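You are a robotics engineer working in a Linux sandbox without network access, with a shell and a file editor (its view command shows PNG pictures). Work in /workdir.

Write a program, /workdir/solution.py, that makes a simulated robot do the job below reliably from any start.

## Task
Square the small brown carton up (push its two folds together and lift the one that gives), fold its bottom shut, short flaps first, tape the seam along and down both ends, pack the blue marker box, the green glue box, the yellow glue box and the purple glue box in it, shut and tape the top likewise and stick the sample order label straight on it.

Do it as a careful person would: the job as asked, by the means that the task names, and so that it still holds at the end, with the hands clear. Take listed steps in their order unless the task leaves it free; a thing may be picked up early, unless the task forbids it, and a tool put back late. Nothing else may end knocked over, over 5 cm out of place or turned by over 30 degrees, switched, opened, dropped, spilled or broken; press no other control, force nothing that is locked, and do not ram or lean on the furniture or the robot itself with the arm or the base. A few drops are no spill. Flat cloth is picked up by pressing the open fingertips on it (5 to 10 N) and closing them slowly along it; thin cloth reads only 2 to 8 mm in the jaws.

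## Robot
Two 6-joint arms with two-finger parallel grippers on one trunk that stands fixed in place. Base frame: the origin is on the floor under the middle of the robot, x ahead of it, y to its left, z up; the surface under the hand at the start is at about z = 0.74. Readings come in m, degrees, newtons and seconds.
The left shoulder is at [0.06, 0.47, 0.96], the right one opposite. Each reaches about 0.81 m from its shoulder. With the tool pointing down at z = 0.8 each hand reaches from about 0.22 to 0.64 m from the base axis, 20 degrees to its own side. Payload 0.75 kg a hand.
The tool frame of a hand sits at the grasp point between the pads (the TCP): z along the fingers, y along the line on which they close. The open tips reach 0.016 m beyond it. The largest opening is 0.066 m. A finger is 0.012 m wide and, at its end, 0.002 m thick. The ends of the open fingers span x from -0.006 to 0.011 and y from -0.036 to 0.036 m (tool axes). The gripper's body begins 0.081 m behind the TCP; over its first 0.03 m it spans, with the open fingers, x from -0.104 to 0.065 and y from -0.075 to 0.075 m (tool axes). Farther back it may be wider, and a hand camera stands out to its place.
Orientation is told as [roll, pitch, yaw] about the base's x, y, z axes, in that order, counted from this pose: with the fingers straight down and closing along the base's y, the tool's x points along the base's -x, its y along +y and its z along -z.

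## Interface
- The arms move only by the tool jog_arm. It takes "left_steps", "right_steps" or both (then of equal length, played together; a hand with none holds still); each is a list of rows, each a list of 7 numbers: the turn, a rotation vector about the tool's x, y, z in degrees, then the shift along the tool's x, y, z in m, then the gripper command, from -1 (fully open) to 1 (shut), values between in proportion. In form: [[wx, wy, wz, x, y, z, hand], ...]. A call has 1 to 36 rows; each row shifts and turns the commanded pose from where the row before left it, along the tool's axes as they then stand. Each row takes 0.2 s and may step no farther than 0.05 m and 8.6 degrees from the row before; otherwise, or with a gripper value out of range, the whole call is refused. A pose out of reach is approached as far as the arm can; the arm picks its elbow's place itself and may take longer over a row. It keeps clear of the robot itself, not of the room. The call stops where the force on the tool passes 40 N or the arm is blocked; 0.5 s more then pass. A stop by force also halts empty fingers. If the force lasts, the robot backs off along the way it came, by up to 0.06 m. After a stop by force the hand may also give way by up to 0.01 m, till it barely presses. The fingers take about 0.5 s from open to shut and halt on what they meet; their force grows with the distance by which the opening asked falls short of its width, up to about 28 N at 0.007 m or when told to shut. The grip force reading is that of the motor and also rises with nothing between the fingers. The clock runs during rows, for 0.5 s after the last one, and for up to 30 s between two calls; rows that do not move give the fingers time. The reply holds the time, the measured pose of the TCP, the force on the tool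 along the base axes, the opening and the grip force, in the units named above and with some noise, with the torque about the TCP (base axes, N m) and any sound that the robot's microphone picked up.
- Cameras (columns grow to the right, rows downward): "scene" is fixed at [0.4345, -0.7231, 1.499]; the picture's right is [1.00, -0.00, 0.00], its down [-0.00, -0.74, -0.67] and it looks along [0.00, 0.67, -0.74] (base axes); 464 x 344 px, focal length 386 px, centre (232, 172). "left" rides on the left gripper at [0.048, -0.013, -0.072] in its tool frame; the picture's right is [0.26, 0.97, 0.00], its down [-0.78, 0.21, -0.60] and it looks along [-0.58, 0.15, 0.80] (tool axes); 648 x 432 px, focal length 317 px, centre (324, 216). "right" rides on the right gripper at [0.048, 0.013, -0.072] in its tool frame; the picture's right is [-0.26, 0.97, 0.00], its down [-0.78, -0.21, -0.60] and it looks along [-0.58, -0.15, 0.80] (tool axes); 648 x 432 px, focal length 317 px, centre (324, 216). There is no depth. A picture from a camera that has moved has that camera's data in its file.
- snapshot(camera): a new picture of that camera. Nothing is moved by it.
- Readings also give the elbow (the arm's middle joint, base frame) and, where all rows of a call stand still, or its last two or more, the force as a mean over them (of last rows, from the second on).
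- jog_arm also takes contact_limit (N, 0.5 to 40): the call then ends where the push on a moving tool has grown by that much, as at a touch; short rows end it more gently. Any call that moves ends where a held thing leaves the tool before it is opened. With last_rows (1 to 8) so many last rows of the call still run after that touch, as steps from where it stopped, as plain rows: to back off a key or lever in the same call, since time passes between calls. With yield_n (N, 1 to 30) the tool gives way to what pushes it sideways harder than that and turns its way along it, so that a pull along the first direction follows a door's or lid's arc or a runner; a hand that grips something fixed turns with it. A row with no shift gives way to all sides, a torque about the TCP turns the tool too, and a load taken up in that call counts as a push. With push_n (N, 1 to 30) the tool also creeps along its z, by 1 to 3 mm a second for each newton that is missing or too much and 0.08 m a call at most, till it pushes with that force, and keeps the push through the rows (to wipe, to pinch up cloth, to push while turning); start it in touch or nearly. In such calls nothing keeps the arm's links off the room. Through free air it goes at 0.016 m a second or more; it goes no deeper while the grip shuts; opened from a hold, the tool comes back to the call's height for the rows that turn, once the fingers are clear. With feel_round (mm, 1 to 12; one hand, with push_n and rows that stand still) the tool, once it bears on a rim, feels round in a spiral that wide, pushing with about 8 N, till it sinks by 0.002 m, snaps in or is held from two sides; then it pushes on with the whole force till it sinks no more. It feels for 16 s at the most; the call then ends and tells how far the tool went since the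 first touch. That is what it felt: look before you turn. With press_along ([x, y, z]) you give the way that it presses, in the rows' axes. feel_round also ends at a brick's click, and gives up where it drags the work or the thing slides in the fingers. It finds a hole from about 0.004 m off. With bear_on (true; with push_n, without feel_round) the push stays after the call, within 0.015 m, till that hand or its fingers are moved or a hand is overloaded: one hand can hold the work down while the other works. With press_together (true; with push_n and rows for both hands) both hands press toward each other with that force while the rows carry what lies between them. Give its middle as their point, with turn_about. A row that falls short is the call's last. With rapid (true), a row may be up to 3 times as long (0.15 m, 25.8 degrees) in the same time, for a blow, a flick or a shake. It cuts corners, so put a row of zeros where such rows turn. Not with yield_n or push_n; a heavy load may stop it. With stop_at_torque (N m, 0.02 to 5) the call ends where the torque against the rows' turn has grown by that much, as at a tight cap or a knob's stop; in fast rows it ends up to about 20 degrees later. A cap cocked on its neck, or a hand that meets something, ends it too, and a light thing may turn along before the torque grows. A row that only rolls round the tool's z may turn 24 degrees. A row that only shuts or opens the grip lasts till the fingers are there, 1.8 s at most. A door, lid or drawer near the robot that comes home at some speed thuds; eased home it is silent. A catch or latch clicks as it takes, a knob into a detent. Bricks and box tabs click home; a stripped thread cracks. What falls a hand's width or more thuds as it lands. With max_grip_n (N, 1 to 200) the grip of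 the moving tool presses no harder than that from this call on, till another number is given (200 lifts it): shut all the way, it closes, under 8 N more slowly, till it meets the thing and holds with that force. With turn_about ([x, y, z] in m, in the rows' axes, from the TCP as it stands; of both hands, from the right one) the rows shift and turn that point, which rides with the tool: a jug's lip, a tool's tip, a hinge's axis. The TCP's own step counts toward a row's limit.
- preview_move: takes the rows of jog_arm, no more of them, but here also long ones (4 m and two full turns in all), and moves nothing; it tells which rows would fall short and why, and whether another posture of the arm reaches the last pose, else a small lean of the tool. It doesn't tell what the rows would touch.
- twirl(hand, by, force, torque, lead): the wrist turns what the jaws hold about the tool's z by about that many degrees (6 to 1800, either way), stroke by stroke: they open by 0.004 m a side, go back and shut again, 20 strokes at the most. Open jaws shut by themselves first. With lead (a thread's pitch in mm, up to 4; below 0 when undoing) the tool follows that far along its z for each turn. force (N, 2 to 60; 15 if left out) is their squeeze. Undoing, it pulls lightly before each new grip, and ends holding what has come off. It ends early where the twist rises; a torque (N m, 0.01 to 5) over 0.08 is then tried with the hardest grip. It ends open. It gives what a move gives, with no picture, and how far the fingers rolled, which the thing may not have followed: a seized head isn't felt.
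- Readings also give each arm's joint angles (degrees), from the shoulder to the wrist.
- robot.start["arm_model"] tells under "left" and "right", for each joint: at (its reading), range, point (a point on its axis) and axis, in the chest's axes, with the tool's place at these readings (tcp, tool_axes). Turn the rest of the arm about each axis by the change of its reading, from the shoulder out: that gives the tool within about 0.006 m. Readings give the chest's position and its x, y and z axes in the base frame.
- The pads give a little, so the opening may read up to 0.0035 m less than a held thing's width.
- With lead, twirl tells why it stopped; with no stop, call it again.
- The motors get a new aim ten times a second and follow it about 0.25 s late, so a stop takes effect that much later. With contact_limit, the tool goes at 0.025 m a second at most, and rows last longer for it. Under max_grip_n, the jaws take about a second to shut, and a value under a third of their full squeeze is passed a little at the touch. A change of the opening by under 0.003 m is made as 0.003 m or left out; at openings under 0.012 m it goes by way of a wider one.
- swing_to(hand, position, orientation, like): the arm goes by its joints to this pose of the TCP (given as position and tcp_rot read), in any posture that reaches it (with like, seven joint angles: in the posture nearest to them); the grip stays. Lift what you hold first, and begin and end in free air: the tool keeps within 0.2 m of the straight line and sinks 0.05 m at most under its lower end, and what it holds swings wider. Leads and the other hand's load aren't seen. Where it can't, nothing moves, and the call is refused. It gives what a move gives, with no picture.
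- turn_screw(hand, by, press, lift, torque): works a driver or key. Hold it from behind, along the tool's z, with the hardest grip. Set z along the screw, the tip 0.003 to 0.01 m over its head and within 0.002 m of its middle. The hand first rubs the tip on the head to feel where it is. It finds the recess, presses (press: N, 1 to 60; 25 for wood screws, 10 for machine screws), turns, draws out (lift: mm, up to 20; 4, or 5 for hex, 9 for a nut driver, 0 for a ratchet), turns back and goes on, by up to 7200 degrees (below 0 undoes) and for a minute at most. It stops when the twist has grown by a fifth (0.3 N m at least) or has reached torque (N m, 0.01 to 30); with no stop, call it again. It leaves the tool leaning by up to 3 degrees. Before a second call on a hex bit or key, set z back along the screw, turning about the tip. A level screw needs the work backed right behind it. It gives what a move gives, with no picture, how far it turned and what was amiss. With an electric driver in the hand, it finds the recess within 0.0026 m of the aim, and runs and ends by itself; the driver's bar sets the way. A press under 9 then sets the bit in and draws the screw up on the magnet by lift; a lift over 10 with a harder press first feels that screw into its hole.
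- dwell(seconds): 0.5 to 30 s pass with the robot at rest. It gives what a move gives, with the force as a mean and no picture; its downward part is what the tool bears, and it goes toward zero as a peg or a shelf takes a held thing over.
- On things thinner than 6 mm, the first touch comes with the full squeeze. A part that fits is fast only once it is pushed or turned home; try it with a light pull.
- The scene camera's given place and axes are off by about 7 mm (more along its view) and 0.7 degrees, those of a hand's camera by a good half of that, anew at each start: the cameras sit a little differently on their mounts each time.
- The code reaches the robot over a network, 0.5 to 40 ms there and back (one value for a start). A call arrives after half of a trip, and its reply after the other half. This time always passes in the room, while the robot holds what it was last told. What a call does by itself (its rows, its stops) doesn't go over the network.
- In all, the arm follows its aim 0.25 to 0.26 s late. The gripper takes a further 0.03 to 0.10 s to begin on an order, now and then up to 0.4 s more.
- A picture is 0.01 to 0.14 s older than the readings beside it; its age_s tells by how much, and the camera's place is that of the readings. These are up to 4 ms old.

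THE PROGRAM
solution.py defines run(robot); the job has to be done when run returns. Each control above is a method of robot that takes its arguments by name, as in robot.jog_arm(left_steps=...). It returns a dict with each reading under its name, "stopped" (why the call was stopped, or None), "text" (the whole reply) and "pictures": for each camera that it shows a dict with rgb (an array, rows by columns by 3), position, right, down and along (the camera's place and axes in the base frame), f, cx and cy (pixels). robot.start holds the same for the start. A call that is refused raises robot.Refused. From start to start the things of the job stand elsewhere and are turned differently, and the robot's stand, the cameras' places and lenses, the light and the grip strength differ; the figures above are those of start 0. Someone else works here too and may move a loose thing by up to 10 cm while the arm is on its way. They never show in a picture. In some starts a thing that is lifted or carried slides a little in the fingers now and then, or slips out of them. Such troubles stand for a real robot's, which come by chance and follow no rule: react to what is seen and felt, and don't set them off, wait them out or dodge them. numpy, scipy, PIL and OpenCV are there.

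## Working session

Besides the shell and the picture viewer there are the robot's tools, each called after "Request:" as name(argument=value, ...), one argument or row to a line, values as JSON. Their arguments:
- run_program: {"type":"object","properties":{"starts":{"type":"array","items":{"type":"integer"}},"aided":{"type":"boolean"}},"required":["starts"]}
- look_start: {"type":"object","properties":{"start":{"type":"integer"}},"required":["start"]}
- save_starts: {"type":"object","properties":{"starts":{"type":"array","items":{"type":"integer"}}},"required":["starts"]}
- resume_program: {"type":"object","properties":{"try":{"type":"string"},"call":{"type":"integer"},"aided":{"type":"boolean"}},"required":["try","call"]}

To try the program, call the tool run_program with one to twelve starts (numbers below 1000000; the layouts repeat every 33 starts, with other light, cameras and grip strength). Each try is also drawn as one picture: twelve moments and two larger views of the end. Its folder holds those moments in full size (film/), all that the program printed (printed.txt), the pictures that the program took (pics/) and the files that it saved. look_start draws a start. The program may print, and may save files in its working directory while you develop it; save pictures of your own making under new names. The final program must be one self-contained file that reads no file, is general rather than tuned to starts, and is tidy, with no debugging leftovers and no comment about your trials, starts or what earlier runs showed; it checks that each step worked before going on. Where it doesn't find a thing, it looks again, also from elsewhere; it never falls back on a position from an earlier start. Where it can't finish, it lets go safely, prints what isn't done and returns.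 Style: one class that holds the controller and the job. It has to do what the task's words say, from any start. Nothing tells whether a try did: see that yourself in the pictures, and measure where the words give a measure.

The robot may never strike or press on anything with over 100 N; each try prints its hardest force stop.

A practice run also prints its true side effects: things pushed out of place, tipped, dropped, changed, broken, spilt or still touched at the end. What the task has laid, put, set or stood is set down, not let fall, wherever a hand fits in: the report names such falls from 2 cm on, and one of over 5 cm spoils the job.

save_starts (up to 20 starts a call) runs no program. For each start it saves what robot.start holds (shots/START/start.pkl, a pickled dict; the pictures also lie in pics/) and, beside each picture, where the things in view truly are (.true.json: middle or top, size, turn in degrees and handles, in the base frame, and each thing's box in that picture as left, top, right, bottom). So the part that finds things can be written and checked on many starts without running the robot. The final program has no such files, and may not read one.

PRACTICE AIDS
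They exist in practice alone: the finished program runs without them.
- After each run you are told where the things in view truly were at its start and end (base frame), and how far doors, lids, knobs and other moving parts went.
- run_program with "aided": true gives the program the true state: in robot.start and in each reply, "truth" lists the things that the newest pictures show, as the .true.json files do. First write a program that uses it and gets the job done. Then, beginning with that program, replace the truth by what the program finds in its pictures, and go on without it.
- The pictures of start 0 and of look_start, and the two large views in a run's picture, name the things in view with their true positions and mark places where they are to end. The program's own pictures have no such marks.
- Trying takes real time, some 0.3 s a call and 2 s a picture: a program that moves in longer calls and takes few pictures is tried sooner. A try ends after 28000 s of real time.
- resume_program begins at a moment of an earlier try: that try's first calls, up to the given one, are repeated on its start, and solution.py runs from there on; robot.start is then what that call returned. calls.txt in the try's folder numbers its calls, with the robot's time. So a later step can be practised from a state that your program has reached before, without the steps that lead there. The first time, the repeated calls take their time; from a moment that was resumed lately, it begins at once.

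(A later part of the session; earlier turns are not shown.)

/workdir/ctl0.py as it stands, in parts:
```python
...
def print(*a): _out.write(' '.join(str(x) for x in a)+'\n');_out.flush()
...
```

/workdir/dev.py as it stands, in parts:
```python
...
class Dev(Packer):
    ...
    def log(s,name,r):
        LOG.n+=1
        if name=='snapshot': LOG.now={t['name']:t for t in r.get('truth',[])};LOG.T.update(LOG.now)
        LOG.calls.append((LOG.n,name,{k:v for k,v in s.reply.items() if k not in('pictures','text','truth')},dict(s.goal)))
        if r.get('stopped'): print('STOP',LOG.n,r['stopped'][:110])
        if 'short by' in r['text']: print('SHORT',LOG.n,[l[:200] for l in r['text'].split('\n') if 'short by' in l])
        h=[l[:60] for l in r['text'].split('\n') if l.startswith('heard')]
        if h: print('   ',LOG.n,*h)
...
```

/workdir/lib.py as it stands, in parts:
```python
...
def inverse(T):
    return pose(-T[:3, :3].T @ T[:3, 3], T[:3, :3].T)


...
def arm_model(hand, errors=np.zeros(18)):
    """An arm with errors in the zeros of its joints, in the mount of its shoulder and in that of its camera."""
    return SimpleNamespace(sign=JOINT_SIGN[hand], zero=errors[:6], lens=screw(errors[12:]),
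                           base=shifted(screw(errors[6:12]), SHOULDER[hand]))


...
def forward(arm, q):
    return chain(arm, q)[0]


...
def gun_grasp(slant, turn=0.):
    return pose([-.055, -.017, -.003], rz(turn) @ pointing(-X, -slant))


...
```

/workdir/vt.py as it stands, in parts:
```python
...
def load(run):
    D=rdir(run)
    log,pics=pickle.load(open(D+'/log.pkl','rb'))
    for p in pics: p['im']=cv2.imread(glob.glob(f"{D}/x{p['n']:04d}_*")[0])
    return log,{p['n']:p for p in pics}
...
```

```bash
cd /workdir; cat src/60_tape*
```

```text
    # ---- The tape

    def take_gun(self):
        """Take the gun by its handle, at a slant at which the butt comes to rest on the hand."""
        def action(slant, turn):
            def at(z):
                return {RIGHT: shifted(resting('gun', self.place['gun']) @ gun_grasp(slant, turn), z * Z)}

            self.gap[RIGHT] = .05
            self.reach(at(.07))
            self.confirm('gun', RIGHT)
            self.move(at(.04))
            self.settle(RIGHT)
            self.confirm('gun', RIGHT)
            self.probe(at(0))
            self.settle(RIGHT)
            self.grip({RIGHT: 0})
            self.expect(abs(self.opening(RIGHT) - .023) < .006, 'the gun is not in the fingers')
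            self.hold_gun(inverse(gun_grasp(54)), bulk=False)
            del self.world['gun']
            self.move(at(.08 + .2 * sin(54 - slant)), speed=.05)
            self.hold_gun(self.held[RIGHT].pose)

        if not self.held[RIGHT]:
            self.perform(action, product(SLANTS, (0, 9, -9)), [RIGHT], ['gun', 'table'])

    def hold_gun(self, T, bulk=True):
        """Note how the gun sits in the hand. On its way up from its place or down to it, its bulk is known to fit."""
        points = np.vstack([beads(solid) for solid in gun_solids(T)]) if bulk else carry(T, [(.02, 0, 0)])
        self.held[RIGHT] = SimpleNamespace(name='gun', pose=T, points=points, width=.024, mass=.4, tip=carry(T, ROLLER))

    def show_gun(self, yaw):
        """Hold the gun up before both cameras, to see where its roller is. If it sits badly, lay it down to take it anew."""
        T, self.gap[LEFT] = flat_pose(.43, -.15, yaw, 1.08), OPEN
        self.reach({RIGHT: T @ inverse(self.held[RIGHT].pose)})
        self.travel({LEFT: self.vantage(LEFT, carry(T, .05 * X), T[:3, :3] @ (0, .24, .17))})
        firm = self.inspect(RIGHT, HANDS, .008, 2, 2) and inverse(self.held[RIGHT].pose)[2, 3] < .009
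        if not (firm or self.rehearsal):
            self.return_gun()
            raise Trouble('the gun sits badly in the hand')

    def return_gun(self):
        """Lay the gun down where it was at the start."""
        def action(slant, farther, turn):
            figures, grasp = self.home['gun'] + (farther, 0, turn), inverse(self.held[RIGHT].pose)
            low = shifted(resting('gun', figures) @ gun_grasp(slant), max(0, grasp[2, 3] - .003) * Z)
            droop = .2 * sin(max(54, atan(abs(grasp[0, 2]), -grasp[2, 2])) - slant)
            self.reach({RIGHT: shifted(low, (.09 + droop) * Z)})
            self.hold_gun(self.held[RIGHT].pose, bulk=False)
            self.move({RIGHT: shifted(low, (.02 + droop) * Z)})
            self.move({RIGHT: low}, speed=.03)
            self.held[RIGHT] = None
            self.note('gun', figures)
            self.require(lambda: not (farther or turn) or self.nearness('gun', ['table']) > .004, 'the gun would touch something')
            self.grip({RIGHT: .05})
            self.shift({RIGHT: .07 * Z})

        if self.held[RIGHT] or norm((self.place['gun'] - self.home['gun']) * [1, 1, .002]) > .042:
            self.take_gun()
            self.park(LEFT)
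            self.perform(action, product(SLANTS, (0, .015, .025), (0, 9, -9)), [RIGHT], ['gun', 'table'])
            self.watch('gun', [RIGHT])

    def stroke(self, lower):
        """Roll the tape up the far end, along the seam and down the near end, while the left hand holds the flaps.
        The lower the handle is at the near end, the less the push twists the gun in the fingers."""
        def gun(x, z, rise, y=0.):
            R = np.column_stack([ry(rise) @ X, ry(rise) @ Z, -Y])
            return {RIGHT: top @ pose((x, y, z) - R @ ROLLER, R) @ inverse(self.held[RIGHT].pose)}

        def over(z, x=-.06, y=0.):
            return {LEFT: top @ tips(np.array([x, y, z]), pointing(X, 30))}

        def beside(z, y=.06):
            return {LEFT: top @ corner(np.array([.04, y, z]), pointing(-Y, 40))}

        top, self.gap[LEFT] = self.rim() @ pose(.002 * Z), OPEN
        along, force = top[:3, 0], min(9 + self.tries, 13)
        self.reach({**over(.15), **gun(.165, -.015, 78)})
        self.confirm('carton')
        self.move(over(.06))
        self.move(over(.004), speed=.05)
        self.press({LEFT: -18 * Z})
        self.foresee(self.stance, self.place['carton'], 90, 100)
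        self.move(gun(.15, -.034, 80), speed=.08)
        self.settle(RIGHT)
        self.heard = ''
        self.move(gun(.135, -.034, 80), speed=.03)
        self.press({RIGHT: 4 * Z - force * along})
        lag = self.follow(RIGHT, -along)
        self.move(gun(.135 - lag, -.004, 76), speed=.03)
        self.move(gun(.135, .012, 74), gun(.131, .022 + lag / 2, 72), speed=.03, pushes={RIGHT: 4 * Z})
        self.listen('rip', 'the tape does not take on the far end')
        self.settle(RIGHT, tolerance=.003)
        self.move(gun(.11 - 1.3 * lag, .022 + lag / 2, 72), speed=.03, pushes={RIGHT: -2 * along})
        self.move(gun(.108 - 1.3 * lag, .012, 72), speed=.02, pushes={RIGHT: -9 * Z - 2 * along})
        self.move(gun(.055, .012, 72), speed=.04)
        self.press({RIGHT: -11 * Z})
        self.move(over(.02, -.075), pushes={LEFT: 0 * Z})
        self.move(over(.04, -.09, .1), beside(.04, .1), beside(.02))
        self.move(beside(.002), speed=.04, pushes={LEFT: -15 * Z})
        self.move(gun(-.06, .012, 60), gun(-.12, .012, 50), speed=.05, pushes={RIGHT: -9 * Z - along})
        self.move(gun(-.143, .01, 45 - .7 * lower), speed=.03, pushes={RIGHT: -2 * along})
        self.settle(RIGHT, tolerance=.003)
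        self.expect('snap' not in self.heard, 'the tape has torn on the seam')
        self.listen('rip', 'the tape does not run along the seam')
        self.move(gun(-.143, -.008, 42 - lower), speed=.03, pushes={RIGHT: -3 * Z})
        for more in 0, 3:
            if not (more and 'rip' in self.heard):
                self.move(gun(-.135, -.01, 40 - lower), speed=.02, pushes={RIGHT: (force + more) * along - 3 * Z})
                self.move(gun(-.135 + self.follow(RIGHT, along), -.03, 38 - lower), speed=.03)
        self.listen('rip', 'the tape does not take on the near end')
        self.move(gun(-.16, -.026, 45 - lower), speed=.04, pushes={RIGHT: 0 * Z})
        self.move(gun(-.175, .01, 55), gun(-.19, .05, 55, -.06), speed=.04)
        for _ in range(2):
            if not self.rehearsal and 'snap' not in self.heard:
                self.shift({RIGHT: .04 * (Z - Y)}, speed=.04)
        self.listen('snap', 'the tape has not come off the gun')
        self.move(beside(.06), pushes={LEFT: 0 * Z})

    def tape(self):
        self.park(LEFT)
        self.take_gun()
        self.perform(self.show_gun, [(20,), (0,), (40,)], [RIGHT])
        self.perform(self.stroke, [(20,), (14,), (8,), (0,)], touching=['carton'])
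        self.watch('carton')
        self.expect(self.place['carton'][[4, 6]].min() > 75, 'the tape does not hold the flaps')
```

```bash
cd /workdir; grep -n "== 16" runs/156_start616/out.txt; sed -n '/== 16/,/== 17/p' runs/156_start616/out.txt; ls runs/156_start616; cat t_gs3.py
```

```text
133:== 16 tape the top n426 t812
== 16 tape the top n426 t812
  do action [50, 0] [0]
  conf 429 gun (-1,0,0) 258 39
  conf 433 gun (1,0,0) 246 46
  do show_gun [20] [0]
  inspect 443 (3,-1,-4,0,-3,0) 0.80 167 true roller(-4,-7,5) centre(-4,-5,-2)
  do stroke [20] [0, 0]
  conf 447 carton (-1,0,0) 97 8
    454 heard: rip
[455] follow 0 R(513,-95,1001) e(-4,3,-7) F(7,-1,-7) g22| roller(132,1,-43) model(125,0,-41) B(355,-143,792) y158 t90 BT91 FT91 LT104 RB90 RT104 
    456 heard: rip
    460 heard: rip
    461 heard: rip, rip
    466 heard: rip, rip, rip, rip
    470 heard: rip
[471] follow 0 R(106,54,929) e(1,-3,-3) F(-6,4,-2) g22| roller(-138,0,-24) model(-134,-5,-14) B(356,-144,792) y158 t90 BT91 FT91 LT104 RB90 RT104 
    472 heard: rip
    474 heard: snap
  see 478 carton  (388,-58,-21,90,85,100,85,100) moved(-1,0,0) err(3,4,0) 0.99 194
[480] end B(356,-144,792) y159 t90 BT91 FT91 LT104 LW88 RT104 
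== 17 put the gun back n480 t914
calls.txt
film
film.png
log.pkl
out.txt
pics
printed.txt
solution.py
import sys,glob,pickle,re,lib
from lib import *
np.set_printoptions(precision=0,suppress=True,linewidth=200)
G=inverse(gun_grasp(54));arm=arm_model(RIGHT)
for d in sys.argv[1:]:
    L=pickle.load(open(f'runs/{d}/log.pkl','rb'));prev=None;print(d)
    for n,name,r,g in L['calls']:
        held=.018<r['right_finger_gap']<.026 and r['right_grasp_force']>15
        if held and L['states'][6][0]<n<L['states'][8][0] and (prev is None or np.abs(prev-g[RIGHT]).max()>25):
            T=forward(arm,np.linspace(g[RIGHT] if prev is None else prev,g[RIGHT],12))@G
            print(n,'t%.0f'%r['time'],g[RIGHT],'gun',T[-1,:3,3]*1e3,'zz',T[::2,2,2]*100)
        prev=g[RIGHT] if held else None
```

```bash
cd /workdir; cat src/00_head.py src/10_motion.py src/20_plan.py src/80_job.py
```

```text
"""Square up a carton, tape its bottom, pack four boxes, tape its top and label it."""
from collections import Counter
from contextlib import suppress
from functools import partial
from itertools import combinations, product
from types import SimpleNamespace

import cv2
import numpy as np
from scipy.optimize import least_squares
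from scipy.sparse import csgraph
from scipy.spatial.transform import Rotation

X, Y, Z = np.eye(3)
HANDS = LEFT, RIGHT = 'left', 'right'
SIDE, OTHER = {LEFT: 1., RIGHT: -1.}, {LEFT: RIGHT, RIGHT: LEFT}
TABLE = .74
TRIES = 8

# The arms. Angles are in degrees, lengths in metres.
SHOULDER = {h: np.array([.06, .47 * SIDE[h], .96]) for h in HANDS}
JOINT_SIGN = {LEFT: np.array([-1., 1, 1, -1, 1, -1]), RIGHT: np.ones(6)}
JOINT_MIN = np.array([-175., -104, 2, -175, -105, -175])
JOINT_MAX = np.array([175., 70, 178, 175, 126, 175])
UPPER_ARM, FOREARM, HAND_LENGTH = np.array([.0595, 0, .3]), .3, .2
TOOL_DOWN = np.diag([-1., 1, -1])
FRICTION = np.array([.19, .98, .40, .16, .20, .20])
SAG = np.array([0, .27, .10, .45, .30, 0])
ARM_MASSES, SHOULDER_TORQUE = np.array([1.26, 1.18, .485]), 14.
OPEN, TIP = .066, .016
GIVE = np.array([.29, .15, .13, .7, .45, 3.6])

# Spheres that fill a hand, in the tool's axes: x, y, z, radius, and the jaw that they ride on.
HAND_SPHERES = np.array([(0, jaw * y, z, r, jaw) for jaw in (-1, 1) for y, z, r in (
    (.001, .011, .005), (.004, -.003, .009), (.008, -.022, .015), (.013, -.052, .024))]
    + [(0, y, -.093, .023, 0) for y in (-.058, -.02, .02, .058)]
    + [(.042, y, -.094, .024, 0) for y in (-.012, .012)]
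    + [(x, 0, -.125, .033, 0) for x in (-.045, -.083)] + [(0, 0, z, .037, 0) for z in (-.13, -.17, -.21)])
MOUNTS = np.array([SHOULDER[h] - .11 * Z for h in HANDS]), np.full(2, .12)
CUBE = np.array(list(product((-.5, .5), repeat=3)))

# Postures that show the table from many sides, and the spread of each arm's errors.
SURVEY = np.array([[-8., 3, 81, 29, 105, 50], [-35, -27, 154, 85, 57, 115], [-42, -41, 138, 83, 70, 122],
                   [-14, 25, 68, 87, 106, 68], [31, 14, 68, 33, 109, 40], [29, 36, 66, 5, 71, -92],
                   [65, 12, 87, -58, 88, -87], [65, -38, 139, -91, 22, -133], [70, -8, 130, -121, 30, -111],
                   [68, -18, 132, -41, 45, -3], [13, -13, 100, 14, 88, 13]])
SPREAD = np.array([1.5, .7, .7, 4, 2, 3, .003, .003, .003, .4, .4, .01, .004, .004, .004, .4, .4, .4])
REST = np.array([13., -13, 90, 0, 88, 13])

# The things. The carton's length, width and height are those between its creases.
LENGTH, WIDTH, HEIGHT, BOARD = .24, .17, .101, .0035
LONG_FLAP, SHORT_FLAP = .087, .082
BOXES = {'yellow': (.11, .053, .028), 'purple': (.11, .053, .028), 'green': (.102, .042, .042), 'blue': (.14, .04, .04)}
LABEL, DROOP, FEEDER, FEEDER_TOP = (.114, .076, .0005), 13, (.12, .118, .075), .816
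ROLLER, SLANTS = np.array([.1415, -.0505, 0]), (50, 42, 34, 28, 22, 14, 6)
# How far the gun may have slid out of the fingers, and by how much it may have swung in them.
GUN_SEATS = (0, 0), (0, 7), (0, 14), (0, 21), (0, -7), (0, -14), (.02, -15)
EMPTY = SimpleNamespace(points=np.zeros((1, 3)), width=0, mass=0, tip=TIP * Z)

# Where the carton best stands while its bottom is shut, while it is packed and while its top is shut.
SEALING, FILLING, CLOSING = np.array([(.37, -.05, -20), (.38, .025, -25), (.386, -.055, -20)])

# For each box: its place and yaw in the carton, its roll, the tool's tilt, and by how much the fingers open to let it go.
PACKING = {'yellow': ((-.002, .04, 0), 0, 18, 0, .006), 'purple': ((.045, -.03, 0), -90, 0, 22, .006),
           'green': ((-.011, -.028, 0), -90, 0, 22, .005), 'blue': ((-.005, -.006, .041), -90, 0, 22, .02)}

# After each box: between which marks along the carton the middles of boxes must lie, for the next box and the short flaps.
MARKS = {'yellow': [('yellow', -.002, .008)], 'purple': [('purple', .038, .058)],
         'green': [('purple', .02, .037), ('green', -.019, -.007)], 'blue': [('blue', -.011, .004), ('purple', .02, .037)]}

# The stages of the carton, with the angles of its walls, long flaps and short flaps, and how far they may be off in each stance.
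STAGES = [('flat', 2, 0, 0), ('lying', 25, 0, 0), ('lying', 50, 0, 0), ('lying', 85, 0, 0),
          *((stance, 90, *flaps) for stance in ('upended', 'upright') for flaps in ((0, 0), (0, 60), (0, 100), (52, 100), (90, 100)))]
LOOSENESS = {'flat': [.01] * 5, 'lying': [10, 3, 3, 3, 3], 'upended': [3, 15, 15, 15, 15], 'upright': [.5, 15, 15, 15, 15]}

# Colours: least and most hue, and least saturation.
COLOURS = {'brown': (15, 47, .2), 'orange': (12, 42, .42), 'yellow': (43, 70, .22), 'green': (120, 180, .23),
           'purple': (250, 330, .14), 'blue': (200, 240, .3), 'table': (180, 225, .13)}
# Colours inside the carton: the logarithms of red and of blue over green, less those of the card.
TINTS = {'brown': (0, 0), 'yellow': (0, -.35), 'purple': (.1, .55), 'green': (-.5, .05), 'blue': (-.5, .6)}
CELL = .005
GRID = np.stack(np.meshgrid(np.arange(.1, 1.05, CELL), np.arange(-.75, .75, CELL), indexing='ij'), -1)


class Packer:
    """The controller and the job."""

    def __init__(self, robot):
        self.robot = robot
        self.reply = robot.start
        self.heard = ''
        self.tries = 0
        self.random = np.random.default_rng(0)

        # The arms: their models, what they were told, and what they hold and push.
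        self.nominal = {h: arm_model(h) for h in HANDS}
        self.arm = dict(self.nominal)
        self.aim = {h: self.read(h) for h in HANDS}
        self.adrift = {h: True for h in HANDS}
        self.goal = {h: self.joints(h) for h in HANDS}
        self.lead = {h: np.zeros(6) for h in HANDS}
        self.trim = {h: np.zeros(6) for h in HANDS}
        self.gap = {h: OPEN for h in HANDS}
        self.push = {h: np.zeros(3) for h in HANDS}
        self.held = {h: None for h in HANDS}

        # Planning: whether motions are only thought through and need room to spare, the wrists' postures and what may be touched.
        self.rehearsal, self.wary = False, 0
        self.flip = {}
        self.touching = ()

        # The room: the figures of the things, and the cuboids that fill them and the furniture.
        self.white, self.mount, self.lens = {}, {}, pose()
        self.stance = 'flat'
        self.place = {}
        self.world = {'table': [block([-1, -2, 0], [2, 2, TABLE])], 'stand': [block([-1, -.65, 0], [.182, .65, .838])],
                      'leaflet': leaflet_solids(np.zeros((0, 3)))}
        self.table = None
        self.zones = []
        self.home = {}
        self.doubtful, self.alarms, self.failures = set(), set(), Counter()

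    # ---- Readings and motion

    def call(self, name, **arguments):
        """Call the robot. If it refuses or stops, go on from where the arms have got to."""
        if self.rehearsal:
            return None
        try:
            reply = getattr(self.robot, name)(**arguments)
        except self.robot.Refused as refusal:
            reply = {'text': '', 'stopped': str(refusal)}
        self.heard += ''.join(line for line in reply['text'].splitlines() if line.startswith('heard'))
        if 'left_position' in reply:
            self.reply = reply
        if reply['stopped'] or 'would meet' in reply['text']:
            self.adopt(*HANDS)
            raise Trouble(reply['stopped'] or 'the robot is in its own way')
        if 'short by' in reply['text']:
            self.adopt(*(h for h in HANDS if h + '_steps' in arguments))
            raise Trouble('an arm falls short of its way')
        return reply

    def expect(self, good, trouble):
        if not (good or self.rehearsal):
            raise Trouble(trouble)

    def require(self, test, trouble):
        """A condition that is only tested in a rehearsal."""
        if self.rehearsal and not test():
            raise Trouble(trouble)

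    def listen(self, sound, trouble):
        """Expect a sound since the last time."""
        heard, self.heard = self.heard, ''
        self.expect(sound in heard, trouble)

    def read(self, hand):
        R = Rotation.from_euler('xyz', self.reply[hand + '_tcp_rot'], degrees=True).as_matrix() @ TOOL_DOWN
        return pose(self.reply[hand + '_position'], R)

    def joints(self, hand):
        return np.delete(self.reply[hand + '_joint angles'], 2)

    def target(self, hand):
        return forward(self.arm[hand], self.goal[hand])

    def tool(self, hand):
        """Where the tool truly is."""
        if self.rehearsal:
            return self.target(hand)
        q = self.joints(hand)
        return forward(self.arm[hand], q) @ inverse(forward(self.nominal[hand], q)) @ self.read(hand)

    def opening(self, hand):
        return self.reply[hand + '_finger_gap']

    def command(self, hand):
        """The pose to ask for so that the arm gets to its goal despite friction, sag and load, and pushes as it should."""
        T, axes, origins = chain(self.arm[hand], self.goal[hand])
        held = self.held[hand] or EMPTY
        own, load, pushing = (np.sum(axes * np.cross(point - origins, force), axis=1) for point, force in (
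            (origins[3] + .08 * T[:3, 2], 9.81 * Z), (carry(T, held.points.mean(0)), 9.81 * held.mass * Z),
            (carry(T, held.tip), self.push[hand])))
        q = self.goal[hand] + FRICTION * self.lead[hand] + self.trim[hand]
        return forward(self.nominal[hand], np.clip(q + SAG * own + GIVE * (load + pushing), JOINT_MIN + .1, JOINT_MAX - .1))

    def play(self, paths, hold=1, gaps=None, pushes=None, **options):
        """Follow lists of joint angles, one for each row, while the openings and the pushes go over to new ones."""
        if self.rehearsal:
            return self.imagine(paths, gaps or {})
        count = max(len(p) for p in paths.values()) + hold
        gaps = {h: (self.gap[h], (gaps or {}).get(h, self.gap[h])) for h in paths}
        pushes = {h: (self.push[h], (pushes or {}).get(h, self.push[h])) for h in paths}
        for first in range(0, count, 36):
            steps = {}
            for hand, path in paths.items():
                rows = steps[hand + '_steps'] = []
                for k in range(first, min(first + 36, count)):
                    q = path[min(k, len(path) - 1)]
                    step, self.goal[hand] = q - self.goal[hand], q
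                    share = min(1, (k + 1) / len(path))
                    self.gap[hand], self.push[hand] = (a + share * (b - a) for a, b in (gaps[hand], pushes[hand]))
                    self.lead[hand] = np.clip(self.lead[hand] + step / .06, -1, 1)
                    self.trim[hand] = self.trim[hand] * np.exp(-np.abs(step).max() / 15)
                    aim = self.command(hand)
                    far, turn = apart(self.aim[hand], aim)
                    aim = blend(self.aim[hand], aim, 1 / max(1, far / .0495, turn / 8.5))
                    row, self.aim[hand] = inverse(self.aim[hand]) @ aim, aim
                    shut = float(np.clip(1 - 2 * self.gap[hand] / OPEN, -1, 1))
                    rows.append([*rotvec(row[:3, :3]).tolist(), *row[:3, 3].tolist(), shut])
            self.call('jog_arm', **steps, **options)
        return None

    def adopt(self, *hands):
        for hand in hands:
            self.goal[hand], self.lead[hand], self.trim[hand] = self.joints(hand), np.zeros(6), np.zeros(6)
            self.push[hand], self.adrift[hand] = np.zeros(3), True
            self.aim[hand] = self.command(hand)

    def move(self, *marks, speed=.12, turn=30., **options):
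        """Take the tools along straight lines through marks, each of which has a pose for one hand or both."""
        poses = {h: [self.target(h)] for h in HANDS if any(h in mark for mark in marks)}
        for mark in marks:
            legs = {h: (way[-1], mark.get(h, way[-1])) for h, way in poses.items()}
            seconds = max(max(far / speed, angle / turn) for far, angle in (apart(*leg) for leg in legs.values()))
            rows = int(seconds / .2 - 1e-6) + 1
            for hand, way in poses.items():
                way += [blend(*legs[hand], (k + 1) / rows) for k in range(rows)]
        paths = {}
        for hand, way in poses.items():
            path = min(postures(self.arm[hand], np.array(way)), key=lambda q: np.abs(q[0] - self.goal[hand]).sum())
            if leeway(path[1:]).min() < 0 or np.abs(np.diff(path, axis=0)).max() > 30:
                raise Trouble(f'the {hand} arm cannot follow its way')
            paths[hand] = path[1:]
        self.play(paths, **options)

    def probe(self, mark):
        """A slow move that should touch nothing, and stops if it does."""
        self.move(mark, speed=.025, contact_limit=min(16 + 4 * self.tries, 28))

    def shift(self, steps, **options):
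        self.move({h: shifted(self.target(h), step) for h, step in steps.items()}, **options)

    def sweep(self, ends):
        """Take the arms to these postures by their joints. Where the wrist bends over to its other side, they pause while it is straight."""
        paths = {h: [self.goal[h]] for h in ends}
        for hand, end in ends.items():
            path, start, stops = paths[hand], self.goal[hand], [end]
            if start[4] * end[4] < 0:
                stops = [start + (end - start) * start[4] / (start - end)[4]] * 5 + stops
            for stop in stops:
                marks = forward(self.arm[hand], np.linspace(path[-1], stop, 9))
                far, angle = np.max([apart(a, b) for a, b in zip(marks, marks[1:])], axis=0) * 8
                rows = int(max(far / .04, angle / 7.5, np.abs(stop - path[-1]).max() / 9) * (1.5 if self.held[hand] else 1)) + 1
                path += list(np.linspace(path[-1], stop, rows + 1)[1:])
        self.play({h: path[1:] for h, path in paths.items()})

    def settle(self, *hands, tolerance=.0015):
        """In free air, take out what is left between the goal and the arm."""
        for _ in range(3):
            off = [h for h in hands if apart(self.tool(h), self.target(h))[0] > tolerance]
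            if not off:
                return
            for hand in off:
                q = nearest_posture(self.arm[hand], self.tool(hand), self.goal[hand])
                error = self.goal[hand] - (self.joints(hand) if q is None or abs(q[4]) < 15 else q)
                wrong = np.abs(error) > tolerance * np.array([45, 45, 60, 100, 100, 200])
                behind = np.sign(error) == np.sign(self.lead[hand])
                self.trim[hand] = self.trim[hand] + wrong * error * np.where(behind, 1, .5)
                self.lead[hand] = np.where(wrong, np.sign(error), self.lead[hand])
            self.play({h: [self.goal[h]] for h in off})

    def anchor(self, hand):
        """In free air, swing to the goal, which makes the robot's commanded pose known again."""
        aim = self.command(hand)
        angles = Rotation.from_matrix(aim[:3, :3] @ TOOL_DOWN).as_euler('xyz', degrees=True)
        like = np.insert(self.goal[hand], 2, 0)
        self.call('swing_to', hand=hand, position=aim[:3, 3].tolist(), orientation=angles.tolist(), like=like.tolist())
        self.aim[hand], self.adrift[hand] = aim, False

    def grip(self, gaps, force=200):
        self.play({h: [self.goal[h]] for h in gaps}, hold=5, gaps=gaps, **{'max_grip_n': force} if force else {})

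    def press(self, pushes):
        self.play({h: [self.goal[h]] * 4 for h in pushes}, pushes=pushes)

    def follow(self, hand, way):
        """Where a pushing hand has sunk in, go after it so that the push keeps up. Returns by how much."""
        total = 0
        for _ in range(2):
            more = min((self.tool(hand) - self.target(hand))[:3, 3] @ way - .004, .016 - total)
            if more > .002:
                self.shift({hand: more * way}, speed=.02)
                total += more
        return total

    # ---- Planning

    def body(self, hand, q):
        held = self.held[hand] or EMPTY
        return spheres(self.arm[hand], q, max(self.gap[hand], held.width), held.points)

    def solids(self, skip=()):
        return [solid for name, solids in self.world.items() if name not in skip for solid in solids]

    def nearness(self, name, skip):
        """How far a thing stays from the others."""
        return distance(np.vstack([beads(part) for part in self.world[name]]), self.solids([name, *skip])).min()

    def clearance(self, hand, q, skip=()):
        """How far the arm stays from itself and from the things in the room."""
        centres, radii = self.body(hand, q)
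        own = between((centres[..., :-11, :], radii[:-11]), (centres[..., -8:, :], radii[-8:]))
        mounts = between((centres[..., :-8, :], radii[:-8]), MOUNTS)
        return np.min([(distance(centres, self.solids(skip)) - radii).min(-1), own, mounts], 0)

    def spacing(self, q):
        """How far the two arms stay from the distance at which the robot would stop them."""
        return between(*(self.body(h, q[h]) for h in HANDS)) - .015

    def strength(self, hand, q):
        """How much of the shoulder's torque is left over, as a share of it."""
        T, axes, origins = chain(self.arm[hand], q)
        levers = np.stack([origins[..., 2, :], origins[..., 3, :], T[..., :3, 3]], -2) - origins[..., :1, :]
        weights = 9.81 * (ARM_MASSES + (self.held[hand] or EMPTY).mass * Z)
        return 1 - np.abs(np.sum(np.cross(weights @ levers, Z) * axes[..., 1, :], -1)) / SHOULDER_TORQUE

    def imagine(self, paths, gaps):
        """Go through a motion in thought, and object if it comes too near to a joint's end or to anything."""
        count = max(len(path) for path in paths.values())
        q = {h: np.array(paths.get(h, [self.goal[h]])) for h in HANDS}
        q = {h: path[np.minimum(np.arange(count), len(path) - 1)] for h, path in q.items()}
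        self.gap.update(gaps)
        for hand in paths:
            spare = leeway(q[hand]) - 2, np.abs(q[hand][:, 4]) - 8, 50 * self.strength(hand, q[hand])
            if np.min(spare) < 2 * self.wary:
                raise Trouble(f'the {hand} arm would come to its limits')
            if self.clearance(hand, q[hand], (*self.touching, *['table'] * bool(self.wary))).min() < .001 + .005 * self.wary:
                raise Trouble(f'the {hand} arm would touch something')
            self.goal[hand] = q[hand][-1]
        if self.spacing(q).min() < 0:
            raise Trouble('the arms would meet')

    def feasible(self, action, *variant):
        """Whether an action gets through its rehearsal."""
        state = vars(self)
        self.__dict__ = {key: value.copy() if isinstance(value, dict) else value for key, value in state.items()}
        self.rehearsal = True
        try:
            action(*variant)
            return True
        except Trouble:
            return False
        finally:
            self.__dict__ = state

    def perform(self, action, variants=((),), hands=HANDS, touching=()):
        """Do the first feasible variant of an action, with the wrists either way round. What has failed twice comes last."""
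        before, name = (self.flip, self.touching), getattr(action, 'func', action).__name__
        variants = sorted(enumerate(variants), key=lambda pair: self.failures[name, pair[0]] // 2)
        try:
            for (k, variant), flips in product(variants, product((0, 1), repeat=len(hands))):
                self.flip, self.touching = {**before[0], **dict(zip(hands, flips))}, touching
                if self.feasible(action, *variant):
                    self.doubtful = self.doubtful | set(touching)
                    self.failures[name, k] += 1
                    action(*variant)
                    self.failures[name, k] -= 1
                    return
            raise Trouble('the arms cannot get at it')
        finally:
            self.flip, self.touching = before

    def reach(self, mark):
        """Bring the tools to these poses through free air."""
        ends = {h: postures(self.arm[h], T)[self.flip[h]] for h, T in mark.items()}
        if min(leeway(q) for q in ends.values()) < 0:
            raise Trouble('the place is out of reach')
        self.travel(ends)

    def park(self, *hands):
        self.travel({h: REST for h in hands})

    def route(self, hand, end, scatter):
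        """Joint angles that lead to a posture past everything and the other arm, or None."""
        def room(q):
            return np.min([self.clearance(hand, q), self.spacing({**self.goal, hand: q}), .02 + self.strength(hand, q) / 3], 0)

        def free(a, b):
            q = np.linspace(a, b, int(np.abs(b - a).max() / 2) + 2)
            return (room(q) > np.minimum(.025, (at_ends + norm(q[:, None] - ends) / 2000).min(1) - .003)).all()

        arm, ends = self.arm[hand], np.array([self.goal[hand], end])
        at_ends = room(ends)
        if free(*ends):
            return [end]
        lifted = [nearest_posture(arm, shifted(T, far * way), q) for q, T in zip(ends, forward(arm, ends))
                  for far in (.04, .08, .14, .2) for way in (Z, -T[:3, 2], unit(Z - X + SIDE[hand] * Y))]
        share = np.clip(self.random.uniform(-.3, 1.3, (400, 1)), 0, 1)
        spread = scatter * self.random.normal(size=(400, 6)) * self.random.random((400, 1)) * [35, 25, 25, 40, 30, 40]
        nodes = np.clip(ends[0] + share * (ends[1] - ends[0]) + spread, JOINT_MIN + 4, JOINT_MAX - 4)
        nodes = np.vstack([nodes, REST] + [q for q in lifted if q is not None])
        nodes = np.vstack([ends, nodes[(room(nodes) > .03) & (leeway(nodes) > 3) & (np.abs(nodes[:, 4]) > 14)]])
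        cost = norm((nodes[:, None] - nodes) * [1.5, 1.5, 1.2, .7, .7, .5]) ** 1.1 + 15
        for _ in range(600):
            after = csgraph.dijkstra(cost, indices=1, return_predecessors=True)[1]
            path = [0]
            while path[-1] >= 0:
                path.append(after[path[-1]])
            if path[-2] != 1:
                break
            legs = sorted(zip(path, path[1:-1]), key=min)
            blocked = next(((a, b) for a, b in legs if not free(nodes[a], nodes[b])), None)
            if not blocked:
                return list(nodes[path[1:-1]])
            cost[blocked] = cost[blocked[::-1]] = 0
        return None

    def travel(self, ends):
        """Bring one arm or both to these postures through free air. An arm that is in the way goes to rest first."""
        if self.rehearsal:
            return self.imagine({h: [q] for h, q in ends.items()}, {})
        for _ in range(8):
            todo = [(h, q) for h, q in ends.items() if np.abs(self.goal[h] - q).max() > .01]
            if not todo:
                return None
            aside = [(OTHER[h], REST) for h, _ in todo if np.abs(self.goal[OTHER[h]] - REST).max() > .01]
            ways = ((h, self.route(h, q, scatter)) for scatter in (1, 2, .5, 1.5) for h, q in todo + aside
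                    if self.spacing({**self.goal, h: q}) > -.005)
            hand, way = next((found for found in ways if found[1]), (None, None))
            if not way:
                break
            try:
                for q in way:
                    self.sweep({hand: q})
                    self.expect(np.abs(self.joints(hand) - q).max() < 20, 'an arm falls short of its way')
            except Trouble as trouble:
                if 'falls short' not in str(trouble):
                    raise
                self.adopt(hand)
            if self.adrift[hand] or apart(self.tool(hand), self.target(hand))[0] > .007:
                self.anchor(hand)
        raise Trouble('there is no free way for the arms')

    # ---- The job

    def steps(self):
        sealing, filling, closing = (partial(self.handily, best) for best in (SEALING, FILLING, CLOSING))
        return {'look over the table': self.survey,
                'make room': self.make_room,
                'square the carton up': self.square,
                'stand it on its top': self.upend,
                'fold the short bottom flaps': self.crease,
                'fold the long bottom flaps': partial(sealing, self.fold),
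                'tape the bottom': partial(sealing, self.tape),
                'put the gun down': self.return_gun,
                'turn the carton over': partial(filling, self.turn_over),
                'spread the top flaps': partial(filling, self.flare),
                **{f'pack the {name} box': partial(filling, partial(self.pack, name)) for name in BOXES},
                'fold the short top flaps': partial(filling, self.crease),
                'fold the long top flaps': partial(closing, self.fold),
                'tape the top': partial(closing, self.tape),
                'put the gun back': self.return_gun,
                'stick the label on': partial(filling, self.label),
                'rub the label down': partial(filling, self.rub_label),
                'take the hands away': partial(self.park, *HANDS)}

    def withdraw(self):
        """Take the hands off the work. What has slipped out of them lies somewhere below."""
        for hand, held in self.held.items():
            self.push[hand] = np.zeros(3)
            if held and abs(self.opening(hand) - held.width) > .007:
                T, self.held[hand] = self.tool(hand) @ held.pose, None
                self.note(held.name, [*T[:2, 3], heading(T)])
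                self.doubtful.add(held.name)
        for hand in HANDS:
            if self.held[hand] or self.gap[hand] or self.opening(hand) > .0015:
                with suppress(Trouble):
                    self.grip({hand: 0 if self.held[hand] else max(self.gap[hand], min(OPEN, self.opening(hand) + .02))}, None)
        for hand, (back, up) in product(HANDS, ((.02, .015), (0, .04), (0, .04))):
            if self.clearance(hand, self.goal[hand]) < .06:
                with suppress(Trouble):
                    self.shift({hand: up * Z - back * self.target(hand)[:3, 2]}, speed=.06)

    def attempt(self, title, step):
        """Do a step. After trouble, take the hands away, look again at the things concerned and start it over."""
        self.doubtful, self.alarms, self.failures = set(), set(), Counter()
        for self.tries in range(TRIES):
            try:
                for name in sorted(self.doubtful & set(self.place) & set(self.world)):
                    self.watch(name)
                    self.doubtful.remove(name)
                step()
                return True
            except (Trouble, ValueError, LookupError) as trouble:
                print(f'Trying to {title}: {trouble}')
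                self.withdraw()
        return False

    def free_hands(self):
        if self.held[LEFT]:
            self.put_aside(self.held[LEFT].name)
        if self.held[RIGHT] and self.held[RIGHT].name == 'gun':
            self.return_gun()
        if self.held[RIGHT]:
            self.grip({RIGHT: OPEN})
            self.held[RIGHT] = None

    def give_up(self):
        """Put down what the hands hold, and take them away."""
        for step in self.free_hands, partial(self.park, *HANDS):
            self.attempt('clear up', step)

    def work(self):
        steps = self.steps()
        for k, (title, step) in enumerate(steps.items()):
            if not self.attempt(title, step):
                self.give_up()
                print('Not done:', '; '.join(list(steps)[k:]))
                return
        print('The carton is packed, taped and labelled.')
```

```bash
cd /workdir; cat > t_616.py <<'E'
import sys,glob,pickle,re,lib
from lib import *
np.set_printoptions(precision=0,suppress=True,linewidth=220)
d=sys.argv[1];a,b=int(sys.argv[2]),int(sys.argv[3])
G=inverse(gun_grasp(54));arm=arm_model(RIGHT)
L=pickle.load(open(f'runs/{d}/log.pkl','rb'));prev=None
print(L.keys())
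for n,name,r,g in L['calls']:
    if a<=n<=b:
        T=forward(arm,np.linspace(g[RIGHT] if prev is None else prev,g[RIGHT],12))@G
        tr=[t for t in r.get('truth',[]) if 'gun' in str(t.get('name',''))] if isinstance(r.get('truth'),list) else r.get('truth')
        print(n,name,'t%.1f'%r['time'],g[RIGHT],'gun',T[-1,:3,3]*1e3,'zz',T[::2,2,2]*100,'xz',T[::2,2,0]*100,'gap %.1f f %.1f'%(r['right_finger_gap']*1e3,r['right_grasp_force']))
    prev=g[RIGHT]
E
python3 t_616.py 156_start616 428 484; sed -n '470,486p' runs/156_start616/calls.txt | cut -c1-200; ls runs/156_start616/pics | tail -50
```

```text
dict_keys(['n', 'T', 'states', 'views', 'step', 'calls', 'film', 'fits', 'now'])
428 jog_arm t820.1 [  18.    6.  159. -157.   37.   -5.] gun [ 435. -398.  843.] zz [33. 66. 78. 83. 90. 99.] xz [-89. -74. -39.   0.  21.  11.] gap 50.2 f 0.2
429 snapshot t820.1 [  18.    6.  159. -157.   37.   -5.] gun [ 435. -398.  843.] zz [100. 100. 100. 100. 100. 100.] xz [-3. -3. -3. -3. -3. -3.] gap 50.2 f 0.2
430 jog_arm t821.3 [  18.   16.  158. -161.   46.    0.] gun [ 434. -397.  813.] zz [100. 100. 100. 100. 100. 100.] xz [-3. -3. -3. -3. -3. -3.] gap 50.2 f 0.0
431 jog_arm t822.2 [  18.   16.  158. -161.   46.    0.] gun [ 434. -397.  813.] zz [100. 100. 100. 100. 100. 100.] xz [-3. -3. -3. -3. -3. -3.] gap 50.2 f 0.0
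432 jog_arm t823.2 [  18.   16.  158. -161.   46.    0.] gun [ 434. -397.  813.] zz [100. 100. 100. 100. 100. 100.] xz [-3. -3. -3. -3. -3. -3.] gap 50.2 f 0.1
433 snapshot t823.2 [  18.   16.  158. -161.   46.    0.] gun [ 434. -397.  813.] zz [100. 100. 100. 100. 100. 100.] xz [-3. -3. -3. -3. -3. -3.] gap 50.2 f 0.1
434 jog_arm t826.1 [  18.   29.  156. -165.   57.    5.] gun [ 435. -397.  774.] zz [100. 100. 100. 100. 100. 100.] xz [-3. -3. -3. -3. -3. -3.] gap 50.2 f 0.0
435 jog_arm t827.0 [  18.   29.  156. -165.   57.    5.] gun [ 435. -397.  774.] zz [100. 100. 100. 100. 100. 100.] xz [-3. -3. -3. -3. -3. -3.] gap 50.2 f 0.1
436 jog_arm t827.9 [  18.   29.  156. -165.   57.    5.] gun [ 435. -397.  774.] zz [100. 100. 100. 100. 100. 100.] xz [-3. -3. -3. -3. -3. -3.] gap 50.2 f 0.1
437 jog_arm t828.8 [  18.   29.  156. -165.   57.    5.] gun [ 435. -397.  774.] zz [100. 100. 100. 100. 100. 100.] xz [-3. -3. -3. -3. -3. -3.] gap 50.2 f 0.0
438 jog_arm t830.7 [  18.   29.  156. -165.   57.    5.] gun [ 435. -397.  774.] zz [100. 100. 100. 100. 100. 100.] xz [-3. -3. -3. -3. -3. -3.] gap 21.8 f 33.2
439 jog_arm t833.5 [  18.   -2.  158. -152.   30.  -12.] gun [ 435. -399.  867.] zz [100. 100. 100. 100. 100. 100.] xz [-3. -3. -3. -3. -3. -3.] gap 21.8 f 33.5
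440 jog_arm t837.8 [  52.  -12.  116.  -47.   39. -116.] gun [ 435. -165. 1076.] zz [100. 100.  99.  99.  99. 100.] xz [-3.  9. 15. 15. 10.  2.] gap 21.8 f 33.1
441 jog_arm t840.7 [  52.  -12.  116.  -47.   39. -116.] gun [ 435. -165. 1076.] zz [100. 100. 100. 100. 100. 100.] xz [-2. -2. -2. -2. -2. -2.] gap 21.8 f 33.1
442 snapshot t840.7 [  52.  -12.  116.  -47.   39. -116.] gun [ 435. -165. 1076.] zz [100. 100. 100. 100. 100. 100.] xz [-2. -2. -2. -2. -2. -2.] gap 21.8 f 33.1
443 snapshot t840.7 [  52.  -12.  116.  -47.   39. -116.] gun [ 435. -165. 1076.] zz [100. 100. 100. 100. 100. 100.] xz [-2. -2. -2. -2. -2. -2.] gap 21.8 f 33.1
444 jog_arm t844.2 [  52.  -12.  116.  -47.   39. -116.] gun [ 435. -165. 1076.] zz [100. 100. 100. 100. 100. 100.] xz [-2. -2. -2. -2. -2. -2.] gap 21.8 f 32.8
445 jog_arm t848.4 [ 44.  -5.  80. -16.  47. -88.] gun [ 497. -158. 1245.] zz [100.  98.  92.  83.  71.  56.] xz [ -2.  -2.  -5. -10. -16. -23.] gap 21.8 f 33.3
446 jog_arm t852.5 [ 33.  27.  64.  13.  57. -41.] gun [ 558. -131.  973.] zz [48. 37. 26. 17. 11.  7.] xz [-27. -46. -63. -77. -89. -96.] gap 21.8 f 33.1
447 snapshot t852.5 [ 33.  27.  64.  13.  57. -41.] gun [ 558. -131.  973.] zz [7. 7. 7. 7. 7. 7.] xz [-98. -98. -98. -98. -98. -98.] gap 21.8 f 33.1
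448 jog_arm t854.1 [ 33.  27.  64.  13.  57. -41.] gun [ 558. -131.  973.] zz [7. 7. 7. 7. 7. 7.] xz [-98. -98. -98. -98. -98. -98.] gap 21.8 f 33.2
449 jog_arm t856.0 [ 33.  27.  64.  13.  57. -41.] gun [ 558. -131.  973.] zz [7. 7. 7. 7. 7. 7.] xz [-98. -98. -98. -98. -98. -98.] gap 21.8 f 33.4
450 jog_arm t857.5 [ 33.  27.  64.  13.  57. -41.] gun [ 558. -131.  973.] zz [7. 7. 7. 7. 7. 7.] xz [-98. -98. -98. -98. -98. -98.] gap 21.8 f 33.4
451 jog_arm t858.6 [ 33.  27.  68.  15.  55. -42.] gun [ 549. -127.  953.] zz [7. 7. 7. 7. 7. 7.] xz [-98. -99. -99. -99. -99. -99.] gap 21.8 f 33.0
452 jog_arm t859.6 [ 33.  27.  68.  15.  55. -42.] gun [ 549. -127.  953.] zz [7. 7. 7. 7. 7. 7.] xz [-99. -99. -99. -99. -99. -99.] gap 21.8 f 33.2
453 jog_arm t860.9 [ 35.  25.  71.  14.  54. -41.] gun [ 535. -122.  953.] zz [7. 7. 7. 7. 7. 7.] xz [-99. -99. -99. -99. -99. -99.] gap 21.8 f 32.9
454 jog_arm t862.4 [ 35.  25.  71.  14.  54. -41.] gun [ 535. -122.  953.] zz [7. 7. 7. 7. 7. 7.] xz [-99. -99. -99. -99. -99. -99.] gap 21.8 f 33.4
455 snapshot t862.4 [ 35.  25.  71.  14.  54. -41.] gun [ 535. -122.  953.] zz [7. 7. 7. 7. 7. 7.] xz [-99. -99. -99. -99. -99. -99.] gap 21.8 f 33.4
456 jog_arm t864.3 [ 37.  22.  71.   9.  54. -37.] gun [ 526. -119.  984.] zz [7. 7. 7. 7. 7. 7.] xz [-99. -99. -99. -98. -98. -98.] gap 22.1 f 32.9
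457 jog_arm t866.2 [ 40.  19.  72.   3.  54. -33.] gun [ 513. -115. 1010.] zz [7. 7. 7. 7. 7. 7.] xz [-98. -98. -97. -97. -97. -96.] gap 21.8 f 33.4
458 jog_arm t867.2 [ 40.  19.  72.   3.  54. -33.] gun [ 513. -115. 1010.] zz [7. 7. 7. 7. 7. 7.] xz [-96. -96. -96. -96. -96. -96.] gap 21.8 f 32.8
459 jog_arm t868.7 [ 43.  17.  75.   1.  53. -30.] gun [ 494. -107. 1010.] zz [7. 7. 7. 7. 7. 7.] xz [-96. -96. -96. -96. -96. -96.] gap 21.8 f 33.7
460 jog_arm t870.0 [ 43.  16.  77.   1.  51. -29.] gun [ 492. -107. 1000.] zz [7. 7. 7. 7. 7. 7.] xz [-96. -96. -96. -96. -96. -96.] gap 21.8 f 33.0
461 jog_arm t872.1 [ 49.  12.  83.  -4.  49. -21.] gun [ 444.  -89. 1000.] zz [7. 7. 7. 7. 7. 7.] xz [-96. -96. -96. -96. -96. -96.] gap 21.8 f 33.2
462 jog_arm t873.6 [ 49.  12.  83.  -4.  49. -21.] gun [ 444.  -89. 1000.] zz [7. 7. 7. 7. 7. 7.] xz [-96. -96. -96. -96. -96. -96.] gap 21.8 f 32.7
463 jog_arm t874.6 [ 49.  12.  83.  -4.  49. -21.] gun [ 444.  -89. 1000.] zz [7. 7. 7. 7. 7. 7.] xz [-96. -96. -96. -96. -96. -96.] gap 21.8 f 32.8
464 jog_arm t879.9 [ 49.  12.  83.  -4.  49. -21.] gun [ 444.  -89. 1000.] zz [7. 7. 7. 7. 7. 7.] xz [-96. -96. -96. -96. -96. -96.] gap 21.8 f 33.0
465 jog_arm t881.2 [ 49.  12.  83.  -4.  49. -21.] gun [ 444.  -89. 1000.] zz [7. 7. 7. 7. 7. 7.] xz [-96. -96. -96. -96. -96. -96.] gap 21.8 f 33.6
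466 jog_arm t887.1 [ 91.  16.  89. -52.  65.  32.] gun [236.  -7. 996.] zz [ 7. 14. 18. 18. 15.  8.] xz [-96. -94. -91. -87. -83. -79.] gap 21.8 f 33.0
467 jog_arm t890.9 [103.  31.  82. -67.  80.  40.] gun [176.  17. 972.] zz [3. 4. 4. 4. 3. 1.] xz [-77. -73. -69. -65. -60. -55.] gap 21.8 f 33.0
468 jog_arm t891.8 [103.  31.  82. -67.  80.  40.] gun [176.  17. 972.] zz [0. 0. 0. 0. 0. 0.] xz [-52. -52. -52. -52. -52. -52.] gap 21.8 f 33.2
469 jog_arm t894.1 [106.  40.  79. -73.  84.  43.] gun [160.  24. 939.] zz [ 0. -0. -0. -0. -1. -1.] xz [-52. -50. -47. -45. -42. -40.] gap 21.8 f 33.0
470 jog_arm t895.4 [106.  41.  80. -75.  85.  44.] gun [164.  22. 933.] zz [-1. -1. -2. -2. -2. -2.] xz [-38. -38. -37. -36. -36. -35.] gap 22.1 f 32.5
471 snapshot t895.4 [106.  41.  80. -75.  85.  44.] gun [164.  22. 933.] zz [-2. -2. -2. -2. -2. -2.] xz [-35. -35. -35. -35. -35. -35.] gap 22.1 f 32.5
472 jog_arm t897.1 [106.  45.  79. -76.  86.  47.] gun [161.  24. 910.] zz [-2. -2. -2. -2. -2. -2.] xz [-35. -34. -34. -33. -33. -32.] gap 22.1 f 32.9
473 jog_arm t898.6 [107.  41.  78. -71.  84.  44.] gun [149.  28. 927.] zz [-2. -2. -2. -1. -1. -1.] xz [-32. -34. -36. -38. -40. -42.] gap 22.1 f 32.9
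474 jog_arm t904.6 [100.   7.  90. -47.  74.  34.] gun [ 161.  -42. 1038.] zz [-1.  1.  3.  4.  4.  4.] xz [-43. -51. -59. -66. -73. -80.] gap 22.1 f 32.6
475 jog_arm t905.9 [100.   7.  90. -47.  74.  34.] gun [ 161.  -42. 1038.] zz [4. 4. 4. 4. 4. 4.] xz [-82. -82. -82. -82. -82. -82.] gap 22.1 f 32.8
476 jog_arm t911.4 [ 13. -13.  90.   0.  88.  13.] gun [ 363. -409. 1089.] zz [ 4. 12. 20. 27. 33. 36.] xz [-82. -87. -91. -93. -94. -93.] gap 22.1 f 33.0
477 jog_arm t914.4 [ 13. -13.  90.   0.  88.  13.] gun [ 363. -409. 1089.] zz [36. 36. 36. 36. 36. 36.] xz [-93. -93. -93. -93. -93. -93.] gap 21.8 f 33.6
478 snapshot t914.4 [ 13. -13.  90.   0.  88.  13.] gun [ 363. -409. 1089.] zz [36. 36. 36. 36. 36. 36.] xz [-93. -93. -93. -93. -93. -93.] gap 21.8 f 33.6
479 snapshot t914.4 [ 13. -13.  90.   0.  88.  13.] gun [ 363. -409. 1089.] zz [36. 36. 36. 36. 36. 36.] xz [-93. -93. -93. -93. -93. -93.] gap 21.8 f 33.6
480 snapshot t914.4 [ 13. -13.  90.   0.  88.  13.] gun [ 363. -409. 1089.] zz [36. 36. 36. 36. 36. 36.] xz [-93. -93. -93. -93. -93. -93.] gap 21.8 f 33.6
481 jog_arm t916.8 [ 13. -13.  90.   0.  88.  13.] gun [ 363. -409. 1089.] zz [36. 36. 36. 36. 36. 36.] xz [-93. -93. -93. -93. -93. -93.] gap 21.8 f 32.7
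482 jog_arm t919.4 [ 14. -12. 101. -23.  77.   6.] gun [ 395. -500. 1053.] zz [36. 35. 34. 33. 32. 31.] xz [-93. -94. -94. -93. -91. -89.] gap 0.0 f 23.1
483 jog_arm t921.1 [ 14. -12. 101. -23.  77.   6.] gun [ 395. -500. 1053.] zz [31. 31. 31. 31. 31. 31.] xz [-88. -88. -88. -88. -88. -88.] gap 0.0 f 23.2
484 jog_arm t922.4 [ 14. -12. 101. -23.  77.   6.] gun [ 395. -500. 1053.] zz [31. 31. 31. 31. 31. 31.] xz [-88. -88. -88. -88. -88. -88.] gap 0.0 f 23.3
470 895.4 s jog_arm
471 895.4 s snapshot
472 897.1 s jog_arm
473 898.6 s jog_arm
474 904.6 s jog_arm
475 905.9 s jog_arm
476 911.4 s jog_arm
477 914.4 s jog_arm
478 914.4 s snapshot
479 914.4 s snapshot
480 914.5 s snapshot
481 916.8 s jog_arm
482 919.4 s jog_arm
483 921.1 s jog_arm
484 922.4 s jog_arm
485 923.9 s jog_arm
486 925.4 s jog_arm
574_left.json
574_left.png
575_right.json
575_right.png
578_left.json
578_left.png
579_right.json
579_right.png
582_left.json
582_left.png
583_right.json
583_right.png
592_left.json
592_left.png
593_right.json
593_right.png
596_left.json
596_left.png
597_right.json
597_right.png
600_left.json
600_left.png
601_right.json
601_right.png
609_left.json
609_left.png
610_right.json
610_right.png
614_left.json
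614_left.png
615_right.json
615_right.png
618_left.json
618_left.png
619_right.json
619_right.png
627_left.json
627_left.png
628_right.json
628_right.png
633_left.json
633_left.png
634_right.json
634_right.png
637_left.json
637_left.png
638_right.json
638_right.png
644_scene.json
644_scene.png
```

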